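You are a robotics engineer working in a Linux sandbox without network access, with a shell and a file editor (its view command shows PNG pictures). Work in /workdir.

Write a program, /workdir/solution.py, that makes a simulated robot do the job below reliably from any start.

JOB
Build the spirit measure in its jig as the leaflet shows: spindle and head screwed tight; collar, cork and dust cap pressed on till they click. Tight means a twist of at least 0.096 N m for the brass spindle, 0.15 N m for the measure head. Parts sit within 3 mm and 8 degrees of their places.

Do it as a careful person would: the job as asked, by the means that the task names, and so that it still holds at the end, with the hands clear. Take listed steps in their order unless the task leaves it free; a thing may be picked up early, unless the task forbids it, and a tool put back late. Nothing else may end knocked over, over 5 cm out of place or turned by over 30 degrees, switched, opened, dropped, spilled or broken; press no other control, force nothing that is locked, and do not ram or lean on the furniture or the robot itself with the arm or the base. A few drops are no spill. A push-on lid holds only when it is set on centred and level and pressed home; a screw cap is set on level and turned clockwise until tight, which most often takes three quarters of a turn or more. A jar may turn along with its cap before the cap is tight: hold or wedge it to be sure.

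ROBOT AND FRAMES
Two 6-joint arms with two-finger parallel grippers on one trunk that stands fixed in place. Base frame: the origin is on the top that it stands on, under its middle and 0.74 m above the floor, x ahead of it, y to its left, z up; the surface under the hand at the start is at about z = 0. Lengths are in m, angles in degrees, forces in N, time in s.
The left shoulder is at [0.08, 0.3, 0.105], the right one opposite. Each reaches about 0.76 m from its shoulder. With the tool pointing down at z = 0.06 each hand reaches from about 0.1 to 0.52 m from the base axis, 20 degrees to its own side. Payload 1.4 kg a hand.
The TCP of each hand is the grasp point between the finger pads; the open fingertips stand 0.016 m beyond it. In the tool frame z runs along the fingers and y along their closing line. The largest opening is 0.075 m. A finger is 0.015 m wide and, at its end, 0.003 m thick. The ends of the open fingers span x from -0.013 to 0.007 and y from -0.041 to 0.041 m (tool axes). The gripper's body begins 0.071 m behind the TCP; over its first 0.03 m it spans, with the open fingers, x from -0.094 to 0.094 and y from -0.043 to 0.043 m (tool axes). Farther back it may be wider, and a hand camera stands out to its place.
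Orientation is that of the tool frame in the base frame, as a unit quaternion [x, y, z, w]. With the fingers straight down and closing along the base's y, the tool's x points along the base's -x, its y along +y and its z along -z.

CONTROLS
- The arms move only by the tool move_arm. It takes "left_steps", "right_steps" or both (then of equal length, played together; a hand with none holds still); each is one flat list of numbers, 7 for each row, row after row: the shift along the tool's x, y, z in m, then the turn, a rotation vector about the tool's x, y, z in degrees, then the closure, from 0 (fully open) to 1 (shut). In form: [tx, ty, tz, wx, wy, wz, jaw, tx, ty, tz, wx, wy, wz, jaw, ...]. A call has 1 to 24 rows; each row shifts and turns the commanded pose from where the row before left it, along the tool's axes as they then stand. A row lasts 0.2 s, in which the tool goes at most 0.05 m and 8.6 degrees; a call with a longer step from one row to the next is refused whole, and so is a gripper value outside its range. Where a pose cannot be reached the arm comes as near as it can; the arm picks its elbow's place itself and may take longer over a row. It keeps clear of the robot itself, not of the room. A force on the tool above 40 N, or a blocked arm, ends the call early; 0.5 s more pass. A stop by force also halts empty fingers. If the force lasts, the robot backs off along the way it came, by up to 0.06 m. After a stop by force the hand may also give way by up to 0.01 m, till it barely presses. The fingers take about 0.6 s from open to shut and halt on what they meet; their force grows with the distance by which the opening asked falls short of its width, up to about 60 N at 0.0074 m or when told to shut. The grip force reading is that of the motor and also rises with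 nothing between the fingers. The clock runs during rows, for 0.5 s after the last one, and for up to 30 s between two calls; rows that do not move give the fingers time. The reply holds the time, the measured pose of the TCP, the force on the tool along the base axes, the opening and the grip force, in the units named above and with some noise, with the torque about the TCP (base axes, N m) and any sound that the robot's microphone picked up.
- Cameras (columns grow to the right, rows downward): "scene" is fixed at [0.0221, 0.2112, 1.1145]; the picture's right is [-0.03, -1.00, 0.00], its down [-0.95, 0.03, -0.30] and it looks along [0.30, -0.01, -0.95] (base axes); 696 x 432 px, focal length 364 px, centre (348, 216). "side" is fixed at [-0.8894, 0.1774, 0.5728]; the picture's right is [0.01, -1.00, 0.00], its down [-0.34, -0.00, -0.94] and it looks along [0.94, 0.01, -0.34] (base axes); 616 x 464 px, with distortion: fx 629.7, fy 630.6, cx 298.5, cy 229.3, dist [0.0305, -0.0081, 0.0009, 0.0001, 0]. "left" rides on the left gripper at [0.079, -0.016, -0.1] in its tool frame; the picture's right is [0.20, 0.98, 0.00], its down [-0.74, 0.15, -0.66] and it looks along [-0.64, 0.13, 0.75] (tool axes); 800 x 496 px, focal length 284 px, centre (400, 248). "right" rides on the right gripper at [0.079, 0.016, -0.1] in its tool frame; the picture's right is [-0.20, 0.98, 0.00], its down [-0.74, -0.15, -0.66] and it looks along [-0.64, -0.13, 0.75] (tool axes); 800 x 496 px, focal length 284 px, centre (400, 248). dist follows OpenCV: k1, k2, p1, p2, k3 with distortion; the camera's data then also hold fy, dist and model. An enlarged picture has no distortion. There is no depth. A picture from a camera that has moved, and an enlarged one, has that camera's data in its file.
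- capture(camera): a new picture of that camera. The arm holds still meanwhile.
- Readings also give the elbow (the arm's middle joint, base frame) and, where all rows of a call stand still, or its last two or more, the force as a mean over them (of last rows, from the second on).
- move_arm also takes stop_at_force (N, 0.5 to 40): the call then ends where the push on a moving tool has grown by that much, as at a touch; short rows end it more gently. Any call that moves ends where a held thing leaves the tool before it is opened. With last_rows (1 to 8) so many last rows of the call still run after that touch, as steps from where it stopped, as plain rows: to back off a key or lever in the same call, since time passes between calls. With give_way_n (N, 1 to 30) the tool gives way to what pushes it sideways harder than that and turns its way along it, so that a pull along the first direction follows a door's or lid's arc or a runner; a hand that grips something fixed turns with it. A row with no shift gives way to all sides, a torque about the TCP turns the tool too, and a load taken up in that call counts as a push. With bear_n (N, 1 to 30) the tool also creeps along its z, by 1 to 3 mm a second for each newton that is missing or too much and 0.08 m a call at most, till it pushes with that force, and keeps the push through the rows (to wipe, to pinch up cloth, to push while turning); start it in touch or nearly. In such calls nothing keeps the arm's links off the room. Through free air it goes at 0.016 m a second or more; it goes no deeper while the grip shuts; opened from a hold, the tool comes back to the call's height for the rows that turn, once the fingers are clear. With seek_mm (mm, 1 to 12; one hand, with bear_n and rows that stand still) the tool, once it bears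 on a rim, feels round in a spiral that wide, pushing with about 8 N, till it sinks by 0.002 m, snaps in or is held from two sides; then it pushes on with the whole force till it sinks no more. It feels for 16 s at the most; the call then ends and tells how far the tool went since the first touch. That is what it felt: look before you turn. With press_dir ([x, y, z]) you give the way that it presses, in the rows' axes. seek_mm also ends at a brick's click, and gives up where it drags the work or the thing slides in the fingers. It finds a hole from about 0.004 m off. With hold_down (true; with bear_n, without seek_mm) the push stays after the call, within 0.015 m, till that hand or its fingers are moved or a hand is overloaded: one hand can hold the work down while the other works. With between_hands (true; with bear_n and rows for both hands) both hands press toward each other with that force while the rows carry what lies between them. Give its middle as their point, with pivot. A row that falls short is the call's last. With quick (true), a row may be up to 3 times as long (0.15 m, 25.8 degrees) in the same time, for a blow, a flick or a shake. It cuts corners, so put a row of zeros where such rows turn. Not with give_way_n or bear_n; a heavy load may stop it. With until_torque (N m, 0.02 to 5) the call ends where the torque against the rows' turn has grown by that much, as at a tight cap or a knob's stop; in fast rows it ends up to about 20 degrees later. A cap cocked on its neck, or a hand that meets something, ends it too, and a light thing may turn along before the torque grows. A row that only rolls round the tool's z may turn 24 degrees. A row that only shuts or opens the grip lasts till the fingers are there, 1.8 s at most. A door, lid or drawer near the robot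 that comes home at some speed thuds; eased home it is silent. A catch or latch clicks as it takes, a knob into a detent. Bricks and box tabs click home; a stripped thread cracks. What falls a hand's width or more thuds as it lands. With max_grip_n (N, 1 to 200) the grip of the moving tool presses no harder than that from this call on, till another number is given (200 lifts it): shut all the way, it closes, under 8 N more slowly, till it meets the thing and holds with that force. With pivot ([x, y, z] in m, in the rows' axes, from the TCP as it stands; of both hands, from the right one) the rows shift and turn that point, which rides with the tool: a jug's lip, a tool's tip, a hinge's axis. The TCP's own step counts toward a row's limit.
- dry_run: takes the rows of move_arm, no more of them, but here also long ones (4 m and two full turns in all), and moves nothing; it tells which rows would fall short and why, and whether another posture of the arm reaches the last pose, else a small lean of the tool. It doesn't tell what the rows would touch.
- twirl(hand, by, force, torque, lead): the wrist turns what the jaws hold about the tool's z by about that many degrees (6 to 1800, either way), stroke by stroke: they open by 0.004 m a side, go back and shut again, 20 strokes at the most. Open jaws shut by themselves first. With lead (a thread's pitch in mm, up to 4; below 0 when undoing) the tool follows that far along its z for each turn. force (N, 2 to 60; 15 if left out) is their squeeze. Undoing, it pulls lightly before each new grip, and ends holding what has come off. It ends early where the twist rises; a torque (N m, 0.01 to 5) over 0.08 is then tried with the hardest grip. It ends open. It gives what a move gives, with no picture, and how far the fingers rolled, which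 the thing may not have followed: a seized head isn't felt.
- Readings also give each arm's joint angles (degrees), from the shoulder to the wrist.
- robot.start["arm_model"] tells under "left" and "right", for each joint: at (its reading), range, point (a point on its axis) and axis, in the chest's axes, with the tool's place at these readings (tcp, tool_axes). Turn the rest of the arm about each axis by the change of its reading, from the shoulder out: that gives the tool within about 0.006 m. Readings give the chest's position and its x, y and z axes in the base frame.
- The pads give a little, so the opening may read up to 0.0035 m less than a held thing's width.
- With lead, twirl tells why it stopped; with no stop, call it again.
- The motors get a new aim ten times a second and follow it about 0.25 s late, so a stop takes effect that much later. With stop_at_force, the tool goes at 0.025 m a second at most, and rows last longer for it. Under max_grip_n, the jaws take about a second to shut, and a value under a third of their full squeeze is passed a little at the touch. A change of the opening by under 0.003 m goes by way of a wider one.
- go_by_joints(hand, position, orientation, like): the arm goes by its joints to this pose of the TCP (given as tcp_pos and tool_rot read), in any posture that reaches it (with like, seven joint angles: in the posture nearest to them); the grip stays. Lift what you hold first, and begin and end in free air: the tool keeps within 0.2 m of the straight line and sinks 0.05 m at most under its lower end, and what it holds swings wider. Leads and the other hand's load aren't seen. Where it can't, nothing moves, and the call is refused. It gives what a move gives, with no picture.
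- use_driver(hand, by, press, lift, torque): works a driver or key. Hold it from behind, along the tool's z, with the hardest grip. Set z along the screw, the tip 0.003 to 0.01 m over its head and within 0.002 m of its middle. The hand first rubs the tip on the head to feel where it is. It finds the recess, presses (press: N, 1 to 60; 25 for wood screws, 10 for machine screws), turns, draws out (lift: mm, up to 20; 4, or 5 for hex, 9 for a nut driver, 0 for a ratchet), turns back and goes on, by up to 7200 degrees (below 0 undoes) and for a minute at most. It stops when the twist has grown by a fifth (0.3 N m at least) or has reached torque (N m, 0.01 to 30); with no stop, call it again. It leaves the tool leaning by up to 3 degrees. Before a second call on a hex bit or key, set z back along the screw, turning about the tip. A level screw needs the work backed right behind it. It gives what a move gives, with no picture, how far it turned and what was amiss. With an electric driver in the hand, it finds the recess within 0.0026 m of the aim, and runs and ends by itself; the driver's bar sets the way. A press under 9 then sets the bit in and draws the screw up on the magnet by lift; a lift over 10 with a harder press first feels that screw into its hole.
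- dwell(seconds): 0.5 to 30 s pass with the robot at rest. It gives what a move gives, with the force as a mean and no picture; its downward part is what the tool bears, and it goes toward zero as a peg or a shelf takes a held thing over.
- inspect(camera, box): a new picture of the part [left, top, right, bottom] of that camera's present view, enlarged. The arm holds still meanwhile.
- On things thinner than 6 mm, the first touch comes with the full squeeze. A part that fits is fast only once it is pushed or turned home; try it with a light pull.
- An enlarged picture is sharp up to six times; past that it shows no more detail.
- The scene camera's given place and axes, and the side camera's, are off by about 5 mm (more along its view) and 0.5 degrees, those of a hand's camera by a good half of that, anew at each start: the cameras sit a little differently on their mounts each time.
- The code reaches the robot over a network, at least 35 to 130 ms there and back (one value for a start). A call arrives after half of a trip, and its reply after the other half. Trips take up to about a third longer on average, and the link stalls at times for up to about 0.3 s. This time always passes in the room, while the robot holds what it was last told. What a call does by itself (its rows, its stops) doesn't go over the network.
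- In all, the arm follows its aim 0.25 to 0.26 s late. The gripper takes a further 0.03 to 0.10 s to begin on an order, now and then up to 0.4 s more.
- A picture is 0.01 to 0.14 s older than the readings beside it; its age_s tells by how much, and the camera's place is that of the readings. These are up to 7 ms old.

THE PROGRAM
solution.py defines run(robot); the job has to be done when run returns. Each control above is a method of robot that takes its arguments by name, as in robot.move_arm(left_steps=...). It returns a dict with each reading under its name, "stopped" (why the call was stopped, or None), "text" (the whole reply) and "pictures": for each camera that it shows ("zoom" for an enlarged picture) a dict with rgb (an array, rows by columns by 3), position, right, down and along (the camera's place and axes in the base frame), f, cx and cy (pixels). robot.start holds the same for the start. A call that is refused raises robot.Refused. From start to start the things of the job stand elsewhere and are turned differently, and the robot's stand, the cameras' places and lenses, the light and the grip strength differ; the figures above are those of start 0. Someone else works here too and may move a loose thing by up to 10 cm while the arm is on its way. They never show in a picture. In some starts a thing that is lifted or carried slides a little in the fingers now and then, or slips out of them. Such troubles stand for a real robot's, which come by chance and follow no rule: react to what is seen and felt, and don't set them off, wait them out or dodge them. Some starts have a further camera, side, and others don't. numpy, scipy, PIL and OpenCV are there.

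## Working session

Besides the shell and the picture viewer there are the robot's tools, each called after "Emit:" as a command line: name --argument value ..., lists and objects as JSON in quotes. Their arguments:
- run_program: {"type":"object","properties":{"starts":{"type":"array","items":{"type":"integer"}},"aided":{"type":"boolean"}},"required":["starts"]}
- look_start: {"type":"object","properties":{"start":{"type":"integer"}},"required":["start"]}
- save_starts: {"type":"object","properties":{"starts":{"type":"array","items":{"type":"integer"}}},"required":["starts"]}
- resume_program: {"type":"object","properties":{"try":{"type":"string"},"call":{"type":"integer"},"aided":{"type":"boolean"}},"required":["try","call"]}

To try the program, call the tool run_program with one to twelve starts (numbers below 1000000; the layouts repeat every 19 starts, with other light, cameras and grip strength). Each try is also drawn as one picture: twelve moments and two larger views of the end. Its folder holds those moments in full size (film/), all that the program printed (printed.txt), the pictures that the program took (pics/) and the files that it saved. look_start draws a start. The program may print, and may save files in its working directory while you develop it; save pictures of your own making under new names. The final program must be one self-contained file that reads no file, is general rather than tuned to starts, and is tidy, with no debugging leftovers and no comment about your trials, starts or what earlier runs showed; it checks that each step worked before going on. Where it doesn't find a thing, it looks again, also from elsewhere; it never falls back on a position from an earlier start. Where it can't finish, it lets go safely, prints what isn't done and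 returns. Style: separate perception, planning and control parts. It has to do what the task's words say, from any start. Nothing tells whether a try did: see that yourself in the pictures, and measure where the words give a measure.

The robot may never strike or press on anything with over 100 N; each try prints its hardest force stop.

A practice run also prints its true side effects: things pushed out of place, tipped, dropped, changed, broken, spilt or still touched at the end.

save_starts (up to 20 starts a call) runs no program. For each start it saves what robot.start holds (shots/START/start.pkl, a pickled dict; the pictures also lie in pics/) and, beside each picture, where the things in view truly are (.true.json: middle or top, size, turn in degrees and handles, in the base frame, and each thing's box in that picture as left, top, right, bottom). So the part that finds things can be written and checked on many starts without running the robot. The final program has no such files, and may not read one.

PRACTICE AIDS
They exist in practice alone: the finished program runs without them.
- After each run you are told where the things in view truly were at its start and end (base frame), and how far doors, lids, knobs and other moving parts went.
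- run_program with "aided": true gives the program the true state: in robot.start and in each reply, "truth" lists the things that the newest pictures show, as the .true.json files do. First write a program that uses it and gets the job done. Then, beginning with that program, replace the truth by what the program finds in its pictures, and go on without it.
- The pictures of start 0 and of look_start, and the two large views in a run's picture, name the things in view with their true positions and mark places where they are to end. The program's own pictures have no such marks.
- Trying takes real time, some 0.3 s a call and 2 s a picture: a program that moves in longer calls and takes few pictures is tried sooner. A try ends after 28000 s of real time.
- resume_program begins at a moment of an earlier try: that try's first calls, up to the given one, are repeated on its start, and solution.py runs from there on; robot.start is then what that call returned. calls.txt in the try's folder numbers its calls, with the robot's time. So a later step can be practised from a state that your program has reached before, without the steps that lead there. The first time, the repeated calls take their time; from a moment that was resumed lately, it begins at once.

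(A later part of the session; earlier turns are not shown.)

```bash
cd /workdir; cat sol/j_arm.py
```

```text
# ======================================================================================
# Control
# ======================================================================================

class Friction:
    """By how much an arm's joints trail their command. It grows with the load and is learned on the way."""
    WIDTH = np.array([.56, .56, .56, 1.27, 1.24, 1.02]) * DEG
    WIDTH_PER_TORQUE = np.array([0, .132, .132, .33, .33, 0]) * DEG
    SAG_PER_TORQUE = np.array([0, -.03, -.025, -.05, 0, 0]) * DEG
    PULSE_START = np.array([.08, 0, -.16, -.24, -.06, -.17]) * DEG
    PULSE_GAIN = np.array([.53, .9, .76, .6, .64, .57])

    def __init__(self, hand):
        self.hand, self.sag, self.width, self.local = hand, np.zeros(6), self.WIDTH.copy(), np.zeros((2, 6))

    def lead(self, joints, way):
        """The command's lead over joints that turn the given way, from -1 through 0 to 1."""
        torques = Chain(self.hand, joints).gravity_torques()
        return self.sag + self.SAG_PER_TORQUE * torques + way * (self.width + self.WIDTH_PER_TORQUE * abs(torques))

    def pulse(self, joints, change, way):
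        """The lead which, kept up for two rows, turns resting joints by a small change."""
        excess = np.minimum(abs(change) / self.PULSE_GAIN, abs(change) + 0.5 * DEG)
        return self.lead(joints, way) + way * (self.PULSE_START + self.local[(way > 0) * 1, range(6)] + excess)

    def learn_move(self, way, short):
        short = np.clip(short, -DEG, DEG) * abs(way)
        self.sag, self.width = self.sag + 0.08 * short, self.width + 0.12 * short * way
        self.local *= 0.7

    def learn_pulse(self, way, short):
        short = np.clip(short * way, -0.4 * DEG, 0.4 * DEG) / self.PULSE_GAIN
        self.local[(way > 0) * 1, range(6)] += 0.45 * short
        self.local[(way <= 0) * 1, range(6)] += 0.15 * short


class Arm:
    """One arm, moved in true poses. It leads its sticky joints by as much as they trail."""

    def __init__(self, robot, hand, room):
        self.robot, self.hand, self.room, self.calibration = robot, hand, room, room.calibration
        self.joints, self.sense = read_joints(hand, robot.start), np.zeros(6)
        self.opening = robot.start[hand + '_gripper_width']
        self.load, self.sounds = None, []
        self.friction = Friction(hand)
        self.command, self.closure = self.joints.copy(), 0.0
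        self._commanded_pose, self._reading = read_pose(hand, robot.start), robot.start
        self._lens = robot.start['pictures'][hand]
        self.mount = self._given_mount = inverse(Chain(hand, self.joints).tool) @ camera_pose(self._lens)
        room.arms[hand] = self.bulk()

    # ---- state

    @property
    def chain(self):
        return self.calibration.chain(self.hand, self.joints, self.sense)

    @property
    def pose(self):
        return self.chain.tool

    @property
    def fingers(self):
        return Fingers(self.opening), self.pose

    def spheres(self):
        """The hand and its load in the tool frame."""
        spheres = hand_spheres(self.hand, max(self.opening, FULL_OPENING * (1 - self.closure)))
        return spheres if self.load is None else np.vstack([spheres, load_spheres(*self.load)])

    def bulk(self):
        """The whole arm, coarsely, in the base frame."""
        tool = moved_spheres(self.pose, hand_spheres(self.hand, self.opening))
        return np.vstack([tool[tool[:, 3] > 7 * MM], link_spheres(self.chain)])

    def _note_joints(self, joints):
        self.sense, self.joints = sense_after(self.sense, joints - self.joints), joints

    def _take(self, reading):
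        self._reading, self.opening = reading, reading[self.hand + '_gripper_width']
        self._note_joints(read_joints(self.hand, reading))
        self._listen(reading)

    def _listen(self, reply):
        for line in re.findall(r'heard: (.*)', reply['text']):
            self.sounds += re.findall(r'[a-z]+', line)

    # ---- pictures

    def look(self, points=None, margin=10 * MM):
        """A picture of the hand's camera, enlarged round the points if there are any."""
        if points is None:
            reply = self.robot.capture(camera=self.hand)
        else:
            wide = View(self._lens, self.pose @ self.mount)
            reply = self.robot.inspect(camera=self.hand, box=zoom_box(wide, points, margin))
        self._listen(reply)
        picture = reply['pictures'][self.hand if points is None else 'zoom']
        tool = camera_pose(picture) @ inverse(self._given_mount)
        self._note_joints(joints_near(self.hand, self.joints, tool, 0.3 * DEG))
        return View(picture, self.pose @ self.mount)

    # ---- rows

    def play(self, commands, opening=None, **options):
        """Plays a row for each set of commanded motor angles, and then one that sets the opening."""
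        commands = np.clip(commands, LOWEST - 3.5 * DEG, HIGHEST + 3.5 * DEG)
        rows, pose = [], self._commanded_pose
        for joints in commands:
            move = untwist(inverse(pose) @ Chain(self.hand, joints).tool)
            count = int(max(np.linalg.norm(move[:3]) / 0.048, np.linalg.norm(move[3:]) / (8.4 * DEG))) + 1
            for following in [pose @ twist(move * k / count) for k in range(1, count + 1)]:
                step = np.round(untwist(inverse(pose) @ following), 9)
                rows.append([*step[:3], *np.degrees(step[3:]), self.closure])
                pose = following
        if opening is not None:
            self.set_opening(opening)
            rows.append([0] * 6 + [self.closure])
        self.command, self._commanded_pose = commands[-1], pose
        for first in range(0, len(rows), 24):
            steps = [float(value) for row in rows[first:first + 24] for value in row]
            reading = self.robot.move_arm(**{self.hand + '_steps': steps}, **options)
            self._take(reading)
            DATA.append(('call', CLOCK[0], self.hand, self.command, self.joints, reading[self.hand + '_wrist_force'], reading[self.hand + '_wrist_torque'], self.opening))
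            stopped = reading['stopped'] or 'out of reach' in reading['text']
            if stopped:
                self._commanded_pose = read_pose(self.hand, reading)
                self.relax()
                break
        if self.load is not None and ('left the tool' in str(reading['stopped']) or self.opening < 2.5 * MM):
            self.load = None
            raise Dropped(f'the {self.hand} hand lost its part')
        if stopped:
            raise Stopped(f'the {self.hand} hand was stopped')

    def relax(self):
        """Commands the pose where the arm stands. Rows add up with small errors, which this also clears."""
        command = np.clip(self.relaxed(), LOWEST - 3.5 * DEG, HIGHEST + 3.5 * DEG)
        pose = Chain(self.hand, command).tool
        try:
            self._take(self.robot.go_by_joints(
                hand=self.hand, position=pose[:3, 3].tolist(), like=self._reading[self.hand + '_joint angles'],
                orientation=Rotation.from_matrix(pose[:3, :3]).as_quat().tolist()))
            self.command, self._commanded_pose = command, pose
        except self.robot.Refused as e:
            note('REFUSED', e)

    def relaxed(self):
        """The command under which the arm stays where it is and pushes on nothing."""
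        return self.joints + self.friction.lead(self.joints, 0)

    def set_opening(self, opening):
        """Sets the opening that the next rows ask for."""
        self.closure = float(np.clip(1 - opening / FULL_OPENING, 0, 1))

    def open_to(self, opening):
        self.load = None
        self.play([self.relaxed()], opening)

    def shut(self, force):
        self.set_opening(0)
        self.play([self.command] * 2, max_grip_n=force)

    # ---- moves

    def joints_along(self, poses):
        """The motor angles from here through the poses, and the way that each joint last turns."""
        path, sense = [self.joints], self.sense
        for pose in poses:
            joints = self.calibration.motor_joints(self.hand, pose, 9 * DEG)
            if joints is None:
                raise Failure(f'the {self.hand} hand cannot reach that far')
            play = self.calibration.play(self.hand)
            sense = sense_after(sense, joints - play * sense - path[-1])
            joints = joints - play * sense
            rows = int(abs(joints - path[-1])[1:3].max() / (6 * DEG)) + 1
            path += list(np.linspace(path[-1], joints, rows + 1)[1:])
        path = np.array(path)
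        return np.vstack([path[:-1], path[-1] + 0.3 * (path[-2] - path[-1]), path[-1]]), sense

    def commands_along(self, path):
        way = np.clip(np.diff(path, axis=0) / (0.04 * DEG), -1, 1)
        return [joints + self.friction.lead(joints, w) for joints, w in zip(path[1:], way)], way[-1]

    def bearing(self, joints, point, force):
        """The extra lead with which the joints push at a point of the tool with a force."""
        chain = Chain(self.hand, joints)
        return chain.jacobian(apply(chain.tool, point))[:3].T @ force / STIFFNESS

    def follow(self, poses, free=True):
        """Goes through the poses, one row each, and comes to rest at the last."""
        path, sense = self.joints_along(poses)
        commands, way = self.commands_along(path)
        self.play([*commands, commands[-1], path[-1] + self.friction.lead(path[-1], 0)])
        self.sense, short = sense, path[-1] - self.joints
        if free and abs(short).max() < 2 * DEG:
            steady = (abs(path[-1] - path[max(0, len(path) - 6)]) > 1.5 * DEG) & (abs(way) == 1)
            self.friction.learn_move(way * steady, short)
            DATA.append(('move', self.hand, way * steady, short, path[-1] - path[-3]))
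        elif free:
            note('SHORT', short / DEG)

    def travel(self, goal):
        """Goes to the goal by a free way."""
        self.follow(Route(self.room, self.hand, self.pose, goal, self.spheres()).poses())
        self.relax()

    def slide(self, goal, step=12 * MM, free=True):
        """Goes to the goal in a straight line."""
        self.follow(straight_path(self.pose, goal, step), free)

    def glide(self, start, goal):
        """Takes the fingertips along a straight line, tilting the hand where the wrist needs that."""
        self.follow([tilted_into_reach(self.room, self.hand, pose) for pose in straight_path(start, goal, 12 * MM)])

    def withdraw(self, shift):
        self.glide(self.pose, shifted(self.pose, shift))

    def nudge(self, change):
        """Turns joints by small angles with a short pulse, which friction does not swallow."""
        start, way = self.joints, np.sign(change) * (abs(change) > 0.06 * DEG)
        pulse = start + self.friction.pulse(start, change, way)
        self.play([pulse, pulse, self.relaxed() + change * abs(way)])
        self.friction.learn_pulse(way, start + change - self.joints)
        DATA.append(('nudge', self.hand, change, self.joints - start))

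    def dip(self, point, depth):
        """Lowers or lifts a point of the tool by the shoulder alone, so that the other joints stay stuck."""
        chain, way = self.chain, np.eye(6)[1] * np.sign(depth)
        change = way * abs(depth / chain.jacobian(apply(chain.tool, point))[2, 1])
        start = self.joints + self.friction.lead(self.joints, way)
        commands = [start + change * share for share in (.35, .7, 1, 1)]
        self.play([*commands, commands[-1] - way * 0.5 * DEG])

    def before_dip(self, pose, point, depth):
        """The pose from which a dip of that depth leads to the given one."""
        chain = self.chain
        angle, pivot = depth / chain.jacobian(apply(pose, point))[2, 1], frame(None, chain.points[1])
        return pivot @ twist(np.r_[0, 0, 0, chain.axes[1] * angle]) @ inverse(pivot) @ pose

    def wiggle(self):
        """Eases the wrist's friction to each side in turn, so that a bevel can guide what is lowered onto it."""
        ease = 0.9 * (self.friction.lead(self.joints, 1) - self.friction.lead(self.joints, 0))
        middle = self.command + np.eye(6)[1] * 0.5 * DEG
        ways = [(0, 0, 0, pitch, yaw, 0) for pitch, yaw in ((1, 1), (1, -1), (-1, -1), (-1, 1))]
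        self.play([*(middle + ease * np.repeat(ways, 2, 0)), self.command])

    def lean_on(self, point, force, rows=3):
        """Pushes at a point of the tool with a force, by commanding each joint to bear its share."""
        start, goal = self.command, self.relaxed() + self.bearing(self.joints, point, force)
        self.play([start + (goal - start) * (k + 1) / rows for k in range(rows)])

    def turn(self, poses, point, force):
        """Turns about the vertical from the first pose through the others while pushing.

        Gives the torque about the turn's axis that the joints then bear beyond their friction.
        """
        path = np.delete(self.joints_along(poses)[0], [0, -2], 0)
        commands, _ = self.commands_along(path)
        commands = [command + self.bearing(joints, point, force) for command, joints in zip(commands, path[1:])]
        self.play([*commands, commands[-1]])
        rates = (path[-1] - path[-2]) / abs(wrap(yaw_of(poses[-1]) - yaw_of(poses[-2])))
        return STIFFNESS * (path[-1] - self.joints) @ rates

    def correction(self, goal, point, slack=1.0 * DEG):
        """The joint changes that take a point of the tool to where it is in the goal pose.

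        Few joints are used where the orientation allows it, since each one that moves adds scatter.
        """
        chain = self.chain
        here = apply(chain.tool, point)
        miss = np.r_[apply(goal, point) - here, untwist(goal @ inverse(chain.tool))[3:]]
        jacobian = chain.jacobian(here)
        for used in ([3, 4], [1, 3, 4], [1, 3, 4, 5], [0, 1, 3, 4, 5], [1, 2, 3, 4, 5]):
            weights = np.repeat([1 / (0.1 * MM), 1 / slack], 3)
            change = np.zeros(6)
            change[used] = np.linalg.lstsq(jacobian[:, used] * weights[:, None], miss * weights, rcond=None)[0]
            left = miss - jacobian @ change
            if np.linalg.norm(left[:3]) < 0.5 * MM and np.linalg.norm(left[3:]) < slack:
                break
        else:
            change = np.linalg.solve(jacobian.T @ jacobian + 1e-7 * np.eye(6), jacobian.T @ miss)
        way = np.sign(change) * (abs(change) > 0.08 * DEG)
        return change - self.calibration.play(self.hand) * (way - self.sense) * abs(way) * 0.5


def sense_after(sense, turn):
    """Where joints stand in their play, from -1 to 1, after the motors have turned."""
    return np.clip(sense + turn / (0.2 * DEG) * (abs(turn) > 0.05 * DEG), -1, 1)


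def zoom_box(view, points, margin):
    """The part of a view, in its own proportions, that holds the points and a margin round them."""
    points = np.reshape(points, (-1, 3))
    pixels = np.clip(view.pixels(points), 0, view.size)
    room = margin * view.focal / max(view.depths(points).min(), 0.05)
    share = np.clip(((np.ptp(pixels, axis=0) + 2 * room) / view.size).max(), 1 / 5.9, 0.95)
    half = view.size * share / 2
    middle = np.clip((pixels.min(0) + pixels.max(0)) / 2, half, view.size - half)
    return [int(round(v)) for v in (*(middle - half), *(middle + half))]
```

```bash
cd /workdir; cat sol/l_survey.py sol/m_eyes.py sol/n_hands.py
```

```text
def blind_spots(view, groups):
    """The pixels of a view that are covered by groups of spheres."""
    mask = np.zeros(view.rgb.shape[:2], np.uint8)
    for spheres in groups:
        depths = view.depths(spheres[:, :3])
        for (x, y), depth, radius in zip(view.pixels(spheres[:, :3]), depths, spheres[:, 3]):
            if depth > 2 * radius and max(abs(x), abs(y)) < 9999:
                cv2.circle(mask, (int(x), int(y)), int(view.focal * radius / depth) + 2, 1, -1)
    return mask


def covered(view, bodies):
    """The pixels of a view that are covered by convex bodies, each given by its corners."""
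    mask = np.zeros(view.rgb.shape[:2], np.uint8)
    for corners in bodies:
        ahead = corners[view.depths(corners) > 0.01]
        if len(ahead):
            cv2.fillConvexPoly(mask, cv2.convexHull(view.pixels(ahead).astype(np.int32)), 1)
    return cv2.dilate(mask, np.ones((5, 5), np.uint8))


def finger_pieces(arm):
    """A hand's fingers as convex bodies."""
    pieces = []
    for side in (-1, 1):
        sections = [[(Fingers.EDGE - x, side * (arm.opening / 2 + y), Fingers.TIP - back)
                     for x in (0, width) for y in (0, thickness)]
                    for back, width, thickness in zip(Fingers.BACK, Fingers.WIDTH, Fingers.THICKNESS)]
        pieces += [apply(arm.pose, lower + upper) for lower, upper in zip(sections, sections[1:])]
    return pieces


def fixture_pieces(room):
    """The leaflet and all that is in the jig, with a margin, as convex bodies."""
    pieces = [apply(room.leaflet, leaflet_face(np.linspace(-.22, .22, 9), np.linspace(0, 1.02, 6)))]
    if room.built:
        pieces.append(apply(room.jig, [(x, y, z) for x in (-.05, .05) for y in (-.015, .015) for z in (0, .035)]))
        pieces.append(apply(room.jig, np.vstack([AROUND * 0.03 + UP * z for z in (0.02, stack_top(room) + 5 * MM)])))
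    return pieces


class Lookout:
    """Takes the pictures from which the room and the arms' errors are learned."""
    JIG_CORNERS = level_border(.065, .04, .005, .065)
    VIEWS = 8
    HAND_RANGE = 0.45

    def __init__(self, robot, room, arms):
        self.robot, self.room, self.arms = robot, room, arms
        self.scene_error = np.zeros(3)

    def hand_sight(self, arm):
        view = arm.look()
        others = [other.bulk() for other in self.arms.values() if other is not arm]
        return Sight(view, covered(view, finger_pieces(arm)) | blind_spots(view, others))

    def scene_sight(self, zoom=1):
        """The scene camera's view, pieced together from enlarged tiles over the work area."""
        picture = self.robot.capture(camera='scene')['pictures']['scene']
        view = View(picture, shifted(camera_pose(picture), self.scene_error))
        if zoom > 1:
            mosaic = cv2.resize(view.rgb, None, fx=zoom, fy=zoom, interpolation=cv2.INTER_LINEAR)
            wanted = view.pixels(self.room.open_spots(0.04))
            for tile in np.unique(wanted[view.shows(wanted)] * zoom // view.size, axis=0):
                box = [int(v) for v in np.r_[tile * view.size, (tile + 1) * view.size] // zoom]
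                picture = self.robot.inspect(camera='scene', box=box)['pictures']['zoom']
                scale = view.focal * zoom / picture['f']
                x, y = view.centre * zoom - np.array([picture['cx'], picture['cy']]) * scale + (scale - 1) / 2
                cv2.warpAffine(np.asarray(picture['rgb']), np.array([[scale, 0, x], [0, scale, y]]),
                               mosaic.shape[1::-1], mosaic, cv2.INTER_LINEAR, cv2.BORDER_TRANSPARENT)
            cx, cy = view.centre * zoom
            view = View(dict(rgb=mosaic, f=view.focal * zoom, cx=cx, cy=cy), view.pose)
        return Sight(view, blind_spots(view, [arm.bulk() * [1, 1, 1, 0.8] for arm in self.arms.values()]))

    def note_fixtures(self, sight):
        """Notes the jig and the leaflet as far as they show; True once both are known."""
        room, jig = self.room, find_jig(sight)
        if jig is not None and (room.jig is None or np.linalg.norm((jig - room.jig)[:3, 3]) < 0.08):
            room.calibration.set_rough_jig(jig)
        leaflet = None if room.jig is None else find_leaflet(sight, room.jig)
        room.leaflet = room.leaflet if leaflet is None else leaflet
        return room.leaflet is not None

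    def find_fixtures(self):
        """If the arms hide the jig or the leaflet, they are drawn straight in, and the hands look as well."""
        if self.note_fixtures(self.scene_sight()):
            return
        for inward in (0, 45, -20):
            for arm in self.arms.values():
                bearing = stance_of(arm.hand, arm.pose)[1]
                turn = np.clip(-SIDES[arm.hand] * inward * DEG - bearing, -90 * DEG, 90 * DEG)
                arm.travel(pose_of(arm.hand, [0.2, bearing, 0.13, turn, 0]))
                self.room.arms[arm.hand] = arm.bulk()
            if self.note_fixtures(self.scene_sight()):
                return
            if any(self.note_fixtures(self.hand_sight(arm)) for arm in self.arms.values()):
                return
        raise Failure('the jig and its leaflet are not in sight')

    def loose_parts(self, sight, reach):
        """The parts that are not yet built in and that show within reach of the view's camera."""
        room, eye = self.room, sight.view.eye
        sight.seen &= covered(sight.view, fixture_pieces(room)) == 0
        coarse, spots = (grid[np.linalg.norm(grid - eye, axis=1) < reach] for grid in map(room.open_spots, (6 * MM, 3 * MM)))
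        rest = find_rest(sight, coarse) if room.rest is None or reach > self.HAND_RANGE else None
        room.rest = room.rest if rest is None else rest
        on_rest = room.on_rest(spots)
        wanted = [name for name in STEPS if name not in room.built]
        choices = [(name, np.eye(4), spots[~on_rest]) for name in wanted]
        choices += [(name, frame(None, UP * REST_HEIGHT), spots[on_rest]) for name in wanted if name in SEALS]
        found = find_parts(sight, choices)
        SEEN(sight, found, room)
        for name, place in room.mistaken:
            if name in found and found[name].merit < 0.45 and np.linalg.norm(found[name].pose[:3, 3] - place) < 0.02:
                del found[name]
        return found

    def note_parts(self, sight, reach):
        """Notes the parts that a sight shows. Someone may have moved them a little way."""
        room = self.room
        for name, found in self.loose_parts(sight, reach).items():
            place = found.pose[:3, 3]
            old = room.loose.get(name, found.pose)[:3, 3]
            moved, trust = np.linalg.norm(place - old), room.trust.get(name, 1.0) * (name in room.loose)
            steep = unit(sight.view.eye - place)[2] > 0.6
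            if moved < 0.035:
                better = found.merit > trust or (found.merit > 0.25 and steep)
            else:
                better = found.merit > trust + 0.1 or (found.merit > 0.38 and moved < 0.13 and sight.shows(old))
            if better:
                room.loose[name] = found.pose
                room.trust[name] = max(found.merit, trust * (moved < 0.035))

    def survey(self, sight):
        self.note_parts(sight, np.inf)

    def look_around(self, arm):
        self.note_parts(self.hand_sight(arm), self.HAND_RANGE)

    def sweep(self, arm, names):
        """Looks from one pose after another till the parts are found."""
        for pose in lookout_poses(self.room, arm.hand):
            if all(self.room.knows(name) for name in names):
                return
            with suppress(Failure):
                arm.travel(pose)
            self.look_around(arm)

    def measure_mount(self, arm):
        """Finds where the hand's camera sits from how it sees the fingers; False unless three views agree."""
        tool, spread = inverse(arm.mount), np.repeat([3.5 * MM, 0.3 * DEG], 3)
        for opening in (FULL_OPENING, 20 * MM, 45 * MM):
            arm.open_to(opening)
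            tips = apply(arm.pose, [(0, y * (opening / 2 + 10 * MM), z) for y in (-1, 1) for z in (-.025, .015)])
            view = arm.look(tips)
            fit = fit_fingers(view, arm.opening, view.pose @ tool, spread)
            note('mount', arm.hand, fit.support, untwist(arm._given_mount @ inverse(view.pose) @ fit.pose) * 1000, view=view, bodies=[(FingerEdges(arm.opening), fit.pose)])
            if fit.support < 0.55:
                return False
            tool, spread = inverse(view.pose) @ fit.pose, fit.covariance * 1.5
        arm.mount = inverse(tool)
        return True

    def sight_jig(self, arm):
        """Takes a picture of the jig and learns from it; False if the jig was not made out."""
        room, calibration = self.room, self.room.calibration
        first = calibration.count(arm.hand) == 0
        doubt = 50 * MM if first else 25 * MM
        view = arm.look(apply(room.jig, self.JIG_CORNERS), doubt * 0.8)
        fit = fit_jig(view, room.jig, [arm.fingers, *room.bodies()], doubt)
        note('jig', arm.hand, fit.support, untwist(inverse(room.jig) @ fit.pose) * np.repeat([1000, 1 / DEG], 3), view=view, bodies=[(Jig(), fit.pose)])
        if fit.support < 0.48:
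            return False
        calibration.learn(arm.hand, arm.joints, arm.sense, fit)
        return True

    def calibrate(self, arm):
        """Learns an arm's errors from views of the jig; False if it has seen too little."""
        room, measured, jig = self.room, False, self.room.jig
        for count in (self.VIEWS, 2 * self.VIEWS):
            for pose in calibration_poses(room, arm.hand, count):
                if room.calibration.count(arm.hand) < self.VIEWS:
                    with suppress(Failure):
                        arm.travel(pose)
                        measured = measured or self.measure_mount(arm)
                        if measured:
                            self.sight_jig(arm)
        room.shift((room.jig - jig)[:3, 3])
        self.scene_error += (room.jig - jig)[:3, 3]
        v = room.calibration.values[arm.hand]; note(arm.hand, room.calibration.count(arm.hand), v[:18] / DEG, v[18:21] * 1000, v[21:24] / DEG, room.jig[:2, 3] * 1000, self.scene_error * 1000)
        return room.calibration.count(arm.hand) >= 2


def part_corners(name, pose):
    shape = SHAPES[name]
    return apply(pose, [(x * shape.extent, y * shape.radius, z) for x in (-1, 1) for y in (-1, 1)
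                        for z in (0, shape.height)])


class Inspector:
    """Measures single parts, loose, held or built in, with a hand's camera."""

    def __init__(self, room):
        self.room = room

    def locate(self, arm, name, before=None):
        """Corrects a loose part's pose, perhaps building on an earlier fit; None if it is not there."""
        guess, doubt = self.room.loose[name], 25 * MM if before is None else 3 * MM
        spread = standing_spread(name, doubt)
        if before is not None:
            spread = before.covariance + np.diag(np.square([.8 * MM, .8 * MM, .5 * MM, .3 * DEG, .3 * DEG, .3 * DEG]))
        view = arm.look(part_corners(name, guess), doubt)
        fit = fit_part(view, name, guess, spread, [arm.fingers, *self.room.bodies((name,))], doubt)
        note('locate', name, fit.support, (fit.position - guess[:3, 3]) * 1000, 'z', fit.position[2] * 1000, view=view, bodies=[(SHAPES[name], fit.pose)], others=[arm.fingers])
        if fit.support < 0.3:
            return before if fit.support > 0.1 else None
        self.room.loose[name] = fit.pose
        return fit

    def pinpoint(self, arm, name):
        """Makes sure of the loose part over which the hand hovers, with a wide and a close view."""
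        room, fit = self.room, self.locate(arm, name)
        if fit is None:
            room.mistaken.append((name, room.loose.pop(name)[:3, 3]))
            raise Failure(f'the {name} is not where it was seen')
        fit.covariance += np.diag(np.square([1 * MM, 1 * MM, 1 * MM, 0, 0, 0]))
        return self.locate(arm, name, fit) or fit

    def measure_hold(self, arm, name, doubt, others=()):
        """Corrects the pose of the part in the hand; False if it was not made out."""
        shape, held = arm.load
        corners = part_corners(name, arm.pose @ held)
        view = arm.look([corners, corners - UP * 10 * MM], 4 * doubt)
        fit = fit_held(view, name, arm.pose, held, [arm.fingers, *others], doubt)
        new = inverse(arm.pose) @ fit.pose
        note('held', name, fit.support, new[:3, 3] * 1000, (new - held)[:3, 3] * 1000, new[:2, 2] / DEG, view=view, bodies=[(shape, fit.pose)], others=[arm.fingers])
        if fit.support < 0.3:
            return False
        arm.load = shape, new
        return True

    def check_hold(self, arm, name, view, others=()):
        """Measures the part in the hand anew if the view shows that it has slid."""
        shape, held = arm.load
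        fit = fit_held(view, name, arm.pose, held, [arm.fingers, *others], 0.7 * MM)
        slid = np.linalg.norm(apply(fit.pose - arm.pose @ held, [0 if shape.bar is None else shape.extent, 0, 0]))
        note('check', fit.support, slid * 1000)
        if fit.support < 0.3 or slid > 0.8 * MM + shape.roughness:
            self.measure_hold(arm, name, (2 if fit.support < 0.4 else 1) * MM, others)

    def stack(self):
        """The jig with all that is in it."""
        return Group([(Jig(), np.eye(4))] + [(SHAPES[name], pose) for name, pose in self.room.built.items()])

    def stack_corners(self):
        top = stack_top(self.room)
        half = Jig.HALF if top < 0.08 else Jig.BLOCK[:2]
        return apply(self.room.jig, np.vstack([level_border(*half, max(top - 0.09, 0), 0.02), UP * top]))

    def fit_stack(self, view, jig, others):
        """The jig's pose in a view, from the outline of all that is built."""
        middle = frame(None, UP * max(stack_top(self.room) - 0.04, 0))
        stack = Group([(self.stack(), inverse(middle))])
        fit = best_fit(view, stack, jig @ middle, np.array([1.5 * MM, 1.5 * MM, 0.8 * MM, *[.4 * DEG] * 3]), others, 4 * MM)
        note('stack', fit.support, untwist(inverse(self.room.jig @ middle) @ fit.pose) * np.repeat([1000, 1 / DEG], 3), view=view, bodies=[(stack, fit.pose)], others=others)
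        return fit.pose @ inverse(middle)

    def sight_axis(self, arm, name, jig):
        """The jig's pose and that of the part which guides the held one, as this hand sees them."""
        room, guide = self.room, STEPS[name].guide
        shape, held = arm.load
        view = arm.look(np.vstack([self.stack_corners(), part_corners(name, arm.pose @ held)]), 5 * MM)
        self.check_hold(arm, name, view, [(self.stack(), jig)])
        others = [arm.fingers, (shape, arm.pose @ arm.load[1])]
        jig = self.fit_stack(view, jig, others)
        if guide == 'jig':
            return jig, jig
        others += [(SHAPES[other], jig @ pose) for other, pose in room.built.items() if other != guide]
        spread = np.array([.4 * MM, .4 * MM, .15 * MM, .15 * DEG, .15 * DEG, .3 * DEG])
        fit = fit_outline(view, SHAPES[guide], jig @ room.built[guide], spread, others, reach=1.0 * MM)
        note('guide', fit.support, fit.points, (inverse(jig) @ fit.pose)[:3, 3] * 1000, (inverse(jig) @ fit.pose)[:2, 2] / DEG)
        return jig, fit.pose

    def measure_seat(self, arm, name, jig, heights, yaw=0.0):
        """The jig's pose, and the fit in its frame of a part that stands on its axis at about one of the heights."""
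        shape, guesses = SHAPES[name], [upright(UP * height, yaw) for height in heights]
        view = arm.look(np.vstack([self.stack_corners(), *(part_corners(name, jig @ guess) for guess in guesses)]), 8 * MM)
        jig = self.fit_stack(view, jig, [arm.fingers, (shape, jig @ guesses[0])])
        spread = np.array([.4 * MM, .4 * MM, 3 * MM, 1 * DEG, 1 * DEG, 1 * DEG])
        fits = [best_fit(view, shape, jig @ guess, spread, [arm.fingers, (self.stack(), jig)], 8 * MM) for guess in guesses]
        fit = max(fits, key=lambda fit: fit.support)
        note('seat', name, fit.support, (inverse(jig) @ fit.pose)[:3, 3] * 1000, (inverse(jig) @ fit.pose)[:2, 2] / DEG, view=view, bodies=[(self.stack(), jig), (shape, fit.pose)], others=[arm.fingers])
        fit.pose = inverse(jig) @ fit.pose
        return jig, fit


class Handler:
    """Takes parts from the table and puts them down."""
    GRIP = 20

    def __init__(self, room, inspector):
        self.room, self.inspector = room, inspector

    def take(self, arm, name, grasp, fit):
        """Takes the part over which the hand hovers, and lifts it."""
        try:
            self.reach(arm, name, grasp, fit)
            self.grip(arm, name, grasp)
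        except Failure:
            self.room.mishaps.append(grasp.pose)
            self.room.loose.pop(name)
            raise
        del self.room.loose[name]
        arm.withdraw(grasp.retreat)
        if not any(self.inspector.measure_hold(arm, name, doubt * MM) for doubt in (0.7, 2.5)):
            note('UNSEEN in hand')

    def reach(self, arm, name, grasp, fit):
        tip = UP * FINGERTIP
        if np.linalg.norm(apply(grasp.hover - arm.pose, tip)[:2]) > 5 * MM:
            arm.slide(grasp.hover)
        for attempt in range(10):
            miss = rot_z(-grasp.heading) @ apply(grasp.pose - arm.pose, tip)
            note('reach', miss * 1000)
            if np.all(abs(miss) < np.array([2.5, 2, 1.0 if grasp.grip < 2 * MM else 1.6]) * MM * max(1, attempt / 4)):
                return
            if np.linalg.norm(miss) < 8 * MM:
                arm.nudge(arm.correction(grasp.pose, tip, 2 * DEG))
                continue
            arm.slide(grasp.pose)
            fit = self.inspector.locate(arm, name, fit)
            if fit is None:
                raise Failure(f'the {name} is no longer there')
            grasp.part = fit.pose
        raise Failure(f'the fingers do not get to the {name}')

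    def grip(self, arm, name, grasp):
        held = centred(inverse(arm.pose) @ grasp.part, name)
        arm.shut(self.GRIP)
        note('shut', name, arm.opening * 1000, arm._reading[arm.hand + '_finger_force'])
        if not -4.5 * MM < arm.opening - grasp.width < 2 * MM:
            raise Failure(f'the fingers missed the {name}')
        arm.load = SHAPES[name], held

    def put_down(self, arm, name, grasp):
        def goal():
            tool = inverse(arm.load[1])
            return upright(grasp.part[:3, 3], grasp.heading - heading_and_tilt(tool)[0]) @ tool

        arm.travel(shifted(goal(), grasp.retreat))
        self.inspector.check_hold(arm, name, arm.look(part_corners(name, arm.pose @ arm.load[1])))
        arm.slide(shifted(goal(), UP * 5 * MM))
        foot = arm.load[1][:3, 3]
        for _ in range(5):
            before = apply(arm.pose, foot)[2]
            arm.dip(foot, 4 * MM)
            note('lower', before * 1000, apply(arm.pose, foot)[2] * 1000)
            if before - apply(arm.pose, foot)[2] < 1.5 * MM:
                break
        part = arm.pose @ arm.load[1]
        self.room.loose[name] = upright(part[:3, 3] * [1, 1, 0], yaw_of(part))
        arm.open_to(wide_opening(grasp.width))
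        arm.withdraw(grasp.retreat)
```

```bash
cd /workdir; cat sol/o_fitter.py
```

```text
class Thread:
    """Tells from the turns and the twists so far how to go on with a screw, and when it is tight."""
    FIRM = 0.45    # N m

    def __init__(self, step):
        self.length, self.wanted = step.turns * 2 * np.pi, step.twist
        self.turned = self.strained = 0.0
        self.idle_torques, self.tight = [], False

    @property
    def bites(self):
        return self.strained > 0

    @property
    def overturned(self):
        return self.turned > self.length + 2 * 2 * np.pi

    def take_up(self, over_seat):
        """Goes on with a screw that is seen so far over its seat."""
        self.turned = min(self.turned, self.length - 2 * np.pi * (over_seat - 1.5 * MM) / PITCH)
        self.turned, self.tight = np.clip(self.turned, 0, self.length), False

    def next_turn(self, most):
        free = min(self.length - self.turned - 80 * DEG, most)
        return 3.5 * DEG if self.bites else max(free, 10 * DEG)

    def record(self, turn, torque):
        """It is tight at a firm twist, or once the pads have slipped round it for a while at more than is wanted."""
        self.turned += turn
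        if self.turned < self.length - 40 * DEG:
            self.idle_torques.append(torque)
            return
        strain = torque - np.clip(np.median(self.idle_torques or [0]), -0.12, 0.03)
        if strain > (1.1 * self.wanted if self.bites else 0.08):
            self.strained += turn
        else:
            self.strained = max(self.strained - 2 * turn, 0.0)
        self.tight = strain > self.FIRM or (self.strained > 45 * DEG and self.turned > self.length + 25 * DEG)


class Fitter:
    """Puts one part into the jig and makes it fast there."""
    SEARCH = np.array([(0, 0), (0, 0), (1.1, 0), (-1.1, 0), (0, .9), (0, -.9), (2, 0), (-2, 0), (0, 0)]) * MM

    def __init__(self, room, inspector, name):
        self.room, self.inspector, self.name, self.step = room, inspector, name, STEPS[name]
        self.entry, self.seat = self.step.entry * MM, self.step.seat * MM
        self.inside = self.entry - self.step.depth * MM
        self.thread, self.sounds, self.entered, self.failures = Thread(self.step), [], False, 0
        self.arm = self.held = self.usual_hold = self.plan = self.yaw = self.jig = self.axis = None

    def begin(self, arm, held):
        """Plans the work of a hand that holds the part so."""
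        self.plan = plan_fitting(self.room, arm.hand, self.name, held)
        if self.plan is None:
            raise Failure(f'the {self.name} cannot be brought to the jig as it is held')
        self.arm, self.held, self.yaw, self.jig = arm, held, self.plan.yaw, self.room.jig
        self.axis = self.jig @ self.room.built.get(self.step.guide, np.eye(4))
        arm.sounds = self.sounds

    @property
    def foot(self):
        return self.held[:3, 3]

    @property
    def height(self):
        """The height of the part's foot in the jig."""
        return apply(inverse(self.jig), apply(self.arm.pose, self.foot))[2]

    @property
    def off_axis(self):
        return np.linalg.norm(apply(inverse(self.axis) @ self.arm.pose, self.foot)[:2])

    def on_axis(self, height, turn=0.0):
        """The tool's pose with the part's foot on the axis at that height in the jig, turned clockwise."""
        base = apply(inverse(self.jig), self.axis[:3, 3])[2]
        return self.axis @ upright(UP * (height - base), self.yaw - turn - yaw_of(self.axis)) @ inverse(self.held)

    def hold(self, held):
        self.held, self.arm.load = held, (SHAPES[self.name], held)

    def look(self):
        self.jig, self.axis = self.inspector.sight_axis(self.arm, self.name, self.jig)
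        self.held = self.arm.load[1]
        if SHAPES[self.name].bar is not None:
            self.yaw += wrap(yaw_of(self.jig) - self.yaw, np.pi)

    def bring(self):
        arm, top = self.arm, stack_top(self.room)
        arm.travel(self.on_axis(top + 14 * MM))
        self.look()
        if top > self.entry + 2 * MM:
            if self.height > top + 9 * MM:
                arm.slide(self.on_axis(top + 6 * MM), 5 * MM)
            for _ in range(3):
                if self.off_axis < 1.2 * MM:
                    break
                arm.nudge(arm.correction(self.on_axis(self.height), self.foot))
        arm.slide(self.on_axis(self.entry + 4.5 * MM), 8 * MM)

    def line_up(self, offset):
        """Brings the foot over the entry, onto the arc along which the shoulder will lower it."""
        arm, moves = self.arm, 0
        self.look()
        for attempt in range(10):
            gap = np.clip(self.height - self.entry, 2.3 * MM, 5.5 * MM)
            goal = arm.before_dip(shifted(self.on_axis(self.entry - 0.5 * MM), offset), self.foot, gap + 0.5 * MM)
            miss = apply(goal - arm.pose, self.foot)
            turn = np.linalg.norm(untwist(goal @ inverse(arm.pose))[3:])
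            note('line', miss * 1000, turn / DEG, 'over', (self.height - self.entry) * 1000)
            if np.linalg.norm(miss) < (0.5 + 0.04 * attempt) * MM and turn < 1.8 * DEG:
                return
            if np.linalg.norm(miss) > 5 * MM or turn > 4 * DEG:
                arm.slide(goal, 5 * MM)
                moves += 4
            else:
                arm.nudge(arm.correction(goal, self.foot))
                moves += 1
            if moves >= 4:
                self.look()
                moves = 0

    def sink(self):
        """Lowers the part onto the entry and bears lightly on it; True if it has gone in."""
        arm, inside = self.arm, self.inside
        if self.step.action == 'let in':
            arm.dip(self.foot, self.height - self.entry + 4.5 * MM)
            self.look()
            self.report('seen')
            return self.off_axis < 1.0 * MM
        arm.dip(self.foot, self.height - self.entry + 8 * MM)
        self.report('dip')
        if self.height > inside - 1 * MM:
            arm.wiggle()
            self.report('wiggle')
        if inside < self.height < self.entry - 3 * MM:
            arm.dip(self.foot, 4 * MM)
            self.report('dip')
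        self.look()
        self.report('seen')
        return self.height < inside and self.off_axis < 3 * MM

    def judge_distance(self):
        """A part that stands on the entry shows how its distance from the camera was misjudged."""
        sight = unit(self.foot - self.arm.mount[:3, 3])
        farther = (self.entry - self.height) / (self.arm.pose[2, :3] @ sight)
        most = 6 * SHAPES[self.name].roughness
        note('farther', farther * 1000)
        self.hold(shifted(self.held, sight * np.clip(0.7 * farther, -most, most)))

    def enter(self):
        for ahead, across in self.SEARCH:
            self.line_up(rot_z(heading_and_tilt(self.arm.pose)[0]) @ [ahead, across, 0])
            if self.sink():
                self.thread, self.entered = Thread(self.step), True
                return
            if self.step.action != 'let in':
                self.judge_distance()
            self.arm.dip(self.foot, self.height - self.entry - 4.5 * MM)
        raise Failure(f'the {self.name} does not go in')

    def report(self, word):
        arm = self.arm
        local = apply(inverse(self.axis), apply(arm.pose, self.foot))
        note(word, 'h', self.height * 1000, 'off', local[:2] * 1000, 'lean', lean_of(inverse(self.axis) @ arm.pose @ self.held) / DEG, 'w', arm.opening * 1000, arm._reading[arm.hand + '_wrist_force'], arm._reading[arm.hand + '_wrist_torque'], (arm.command - arm.joints) / DEG)

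    def lower(self, height):
        """Lets the part down along its guide till it rests."""
        arm = self.arm
        if self.height > height + 2 * MM:
            arm.slide(self.on_axis(height - 1 * MM), 4 * MM, free=False)
            self.report('lower')
        for _ in range(3):
            if self.height < height + 0.8 * MM:
                return
            before = self.height
            arm.dip(self.foot, self.height - height + 4 * MM)
            arm.wiggle()
            self.report('lower')
            if before - self.height < 1 * MM:
                return

    @property
    def clicked(self):
        return [sound for sound in self.sounds if sound in ('snap', 'pop')][-1:] == ['snap']

    def press(self):
        self.arm.shut(self.step.squeeze)
        for force in (6, 12, 18, 24, 30):
            self.arm.lean_on(self.foot, -UP * force)
            self.report('press %d' % force)
            if self.clicked and force > 6:
                break
        self.arm.lean_on(self.foot, -UP * 2)
        self.report('eased')

    def sweep(self, height, start, end, step=8 * DEG):
        """The poses of a turn about the axis, from one angle of the stroke to another."""
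        count = max(2, int(np.ceil(abs(end - start) / step)))
        return [self.on_axis(height, turn) for turn in np.linspace(start, end, count + 1)]

    @property
    def stroke_angle(self):
        """How far the hand stands turned from the start of its stroke."""
        turn = heading_and_tilt(self.on_axis(0.0))[0] - heading_and_tilt(self.arm.pose)[0]
        return wrap(turn - self.plan.stroke / 2) + self.plan.stroke / 2

    @property
    def straightest(self):
        """The angle of the stroke at which the wrist is turned least."""
        return np.clip(stance_of(self.arm.hand, self.on_axis(self.seat))[3], 0, self.plan.stroke)

    def open_and_turn_back(self, height, angle):
        arm = self.arm
        arm.open_to(usual_width(self.name) + 14 * MM)
        self.held = self.usual_hold
        arm.follow(self.sweep(height, self.stroke_angle, angle)[1:])
        arm.relax()

    def take_hold(self, height):
        """Shuts the fingers, which stand round the part, on it; gives its height as it is then seen."""
        arm, yaw = self.arm, self.yaw - yaw_of(self.jig)
        self.jig, fit = self.inspector.measure_seat(arm, self.name, self.jig, [height], yaw)
        if fit.support > 0.25:
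            self.axis, height = self.jig @ upright(fit.position), fit.position[2]
        goal = self.on_axis(height, self.stroke_angle)
        for _ in range(2):
            if np.linalg.norm(apply(goal - arm.pose, self.foot)) > 2 * MM:
                arm.nudge(arm.correction(goal, self.foot))
        arm.shut(self.step.squeeze or Handler.GRIP)
        if not -4.5 * MM < arm.opening - usual_width(self.name) < 2 * MM:
            raise Failure(f'the fingers missed the {self.name} in the jig')
        self.hold(centred(inverse(arm.pose) @ goal @ self.held, self.name))
        self.report('shut')
        return height

    def stroke(self, height):
        """Turns briskly while the seat is far, then in short steps; True once the twist shows that it is tight."""
        arm, push, thread = self.arm, -UP * 2.5, self.thread
        angle = self.stroke_angle
        while angle < self.plan.stroke - 3 * DEG + thread.bites * 15 * DEG:
            more = thread.next_turn(self.plan.stroke - angle)
            poses = self.sweep(height, angle, angle + more, (8 if more > 15 * DEG else 4) * DEG)
            torque = arm.turn(poses, self.foot, push)
            thread.record(more, torque)
            note('turn %.0f twist %.2f strained %.0f' % (thread.turned / DEG, torque, thread.strained / DEG))
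            angle += more
            if thread.tight:
                return True
        return False

    def screw(self):
        self.usual_hold = inverse(grasp_pose(np.eye(4), *heading_and_tilt(inverse(self.held)), self.step.grip * MM))
        height = self.height
        self.arm.shut(self.step.squeeze)
        while not self.stroke(height) and not self.thread.overturned:
            self.open_and_turn_back(height, 0.0)
            height = self.take_hold(height)
            TRUE(self.name)
        self.arm.relax()
        self.report('relaxed')
        self.open_and_turn_back(height, self.straightest)

    def over_stack(self, height):
        """The height of the part's foot, were it held with the fingertips just over all that is in the jig."""
        top = max(stack_top(self.room), height + SHAPES[self.name].height)
        return top + 6 * MM - apply(inverse(self.held), UP * FINGERTIP)[2]

    def let_go(self):
        rise = self.over_stack(max(self.seat, min(self.height, self.entry))) - self.height
        self.arm.open_to(wide_opening(usual_width(self.name)))
        self.arm.withdraw(UP * rise)

    @property
    def fastened(self):
        return {'screw': self.thread.tight or self.thread.overturned, 'press': self.clicked}.get(self.step.action, True)

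    def examine(self):
        """Looks for the part in the jig and notes it as built if it is fast in its place; gives its height."""
        room, yaw = self.room, self.yaw - yaw_of(self.jig)
        for heights in ([self.seat], np.arange(self.seat, max(self.entry, stack_top(room)) + 6 * MM, 6 * MM)):
            self.jig, fit = self.inspector.measure_seat(self.arm, self.name, self.jig, heights, yaw)
            if fit.support > 0.42:
                break
        self.entered = fit.support > (0.25 if self.entered else 0.5)
        room.loose.pop(self.name, None)
        if not self.entered:
            raise Failure(f'the {self.name} is not in the jig')
        if abs(fit.position[2] - self.seat) < 2.7 * MM and lean_of(fit.pose) < 6 * DEG and self.fastened:
            room.built[self.name] = upright([*np.clip(fit.position[:2], -0.7 * MM, 0.7 * MM), self.seat], yaw_of(fit.pose))
        else:
            room.loose[self.name] = room.jig @ fit.pose
        return fit.position[2]

    def finish(self):
        if self.step.action == 'set':
            self.lower(self.seat)
        if self.step.action == 'press':
            self.lower(self.seat + 1 * MM)
            self.press()
        if self.step.action == 'screw':
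            self.screw()
        self.let_go()
        self.examine()

    def fit(self, arm):
        """Puts in the part that the hand holds."""
        self.begin(arm, arm.load[1])
        self.bring()
        self.enter()
        self.finish()

    def refit(self, arm, held):
        """Looks for the part in the jig and, if it is there but not in its place, takes it again and goes on."""
        self.begin(arm, held)
        arm.set_opening(wide_opening(usual_width(self.name)))
        above = self.on_axis(self.over_stack(self.entry), self.straightest)
        arm.travel(tilted_into_reach(self.room, arm.hand, above))
        height = self.examine()
        if self.name in self.room.built:
            return
        arm.glide(above, self.on_axis(height, self.straightest))
        height = self.take_hold(height)
        del self.room.loose[self.name]
        self.thread.take_up(height - self.seat)
        if height > self.entry - 1 * MM and not self.thread.turned:
            self.entered = False
            arm.dip(self.foot, min(height - self.entry - 4.5 * MM, 0))
            self.enter()
        self.finish()
```

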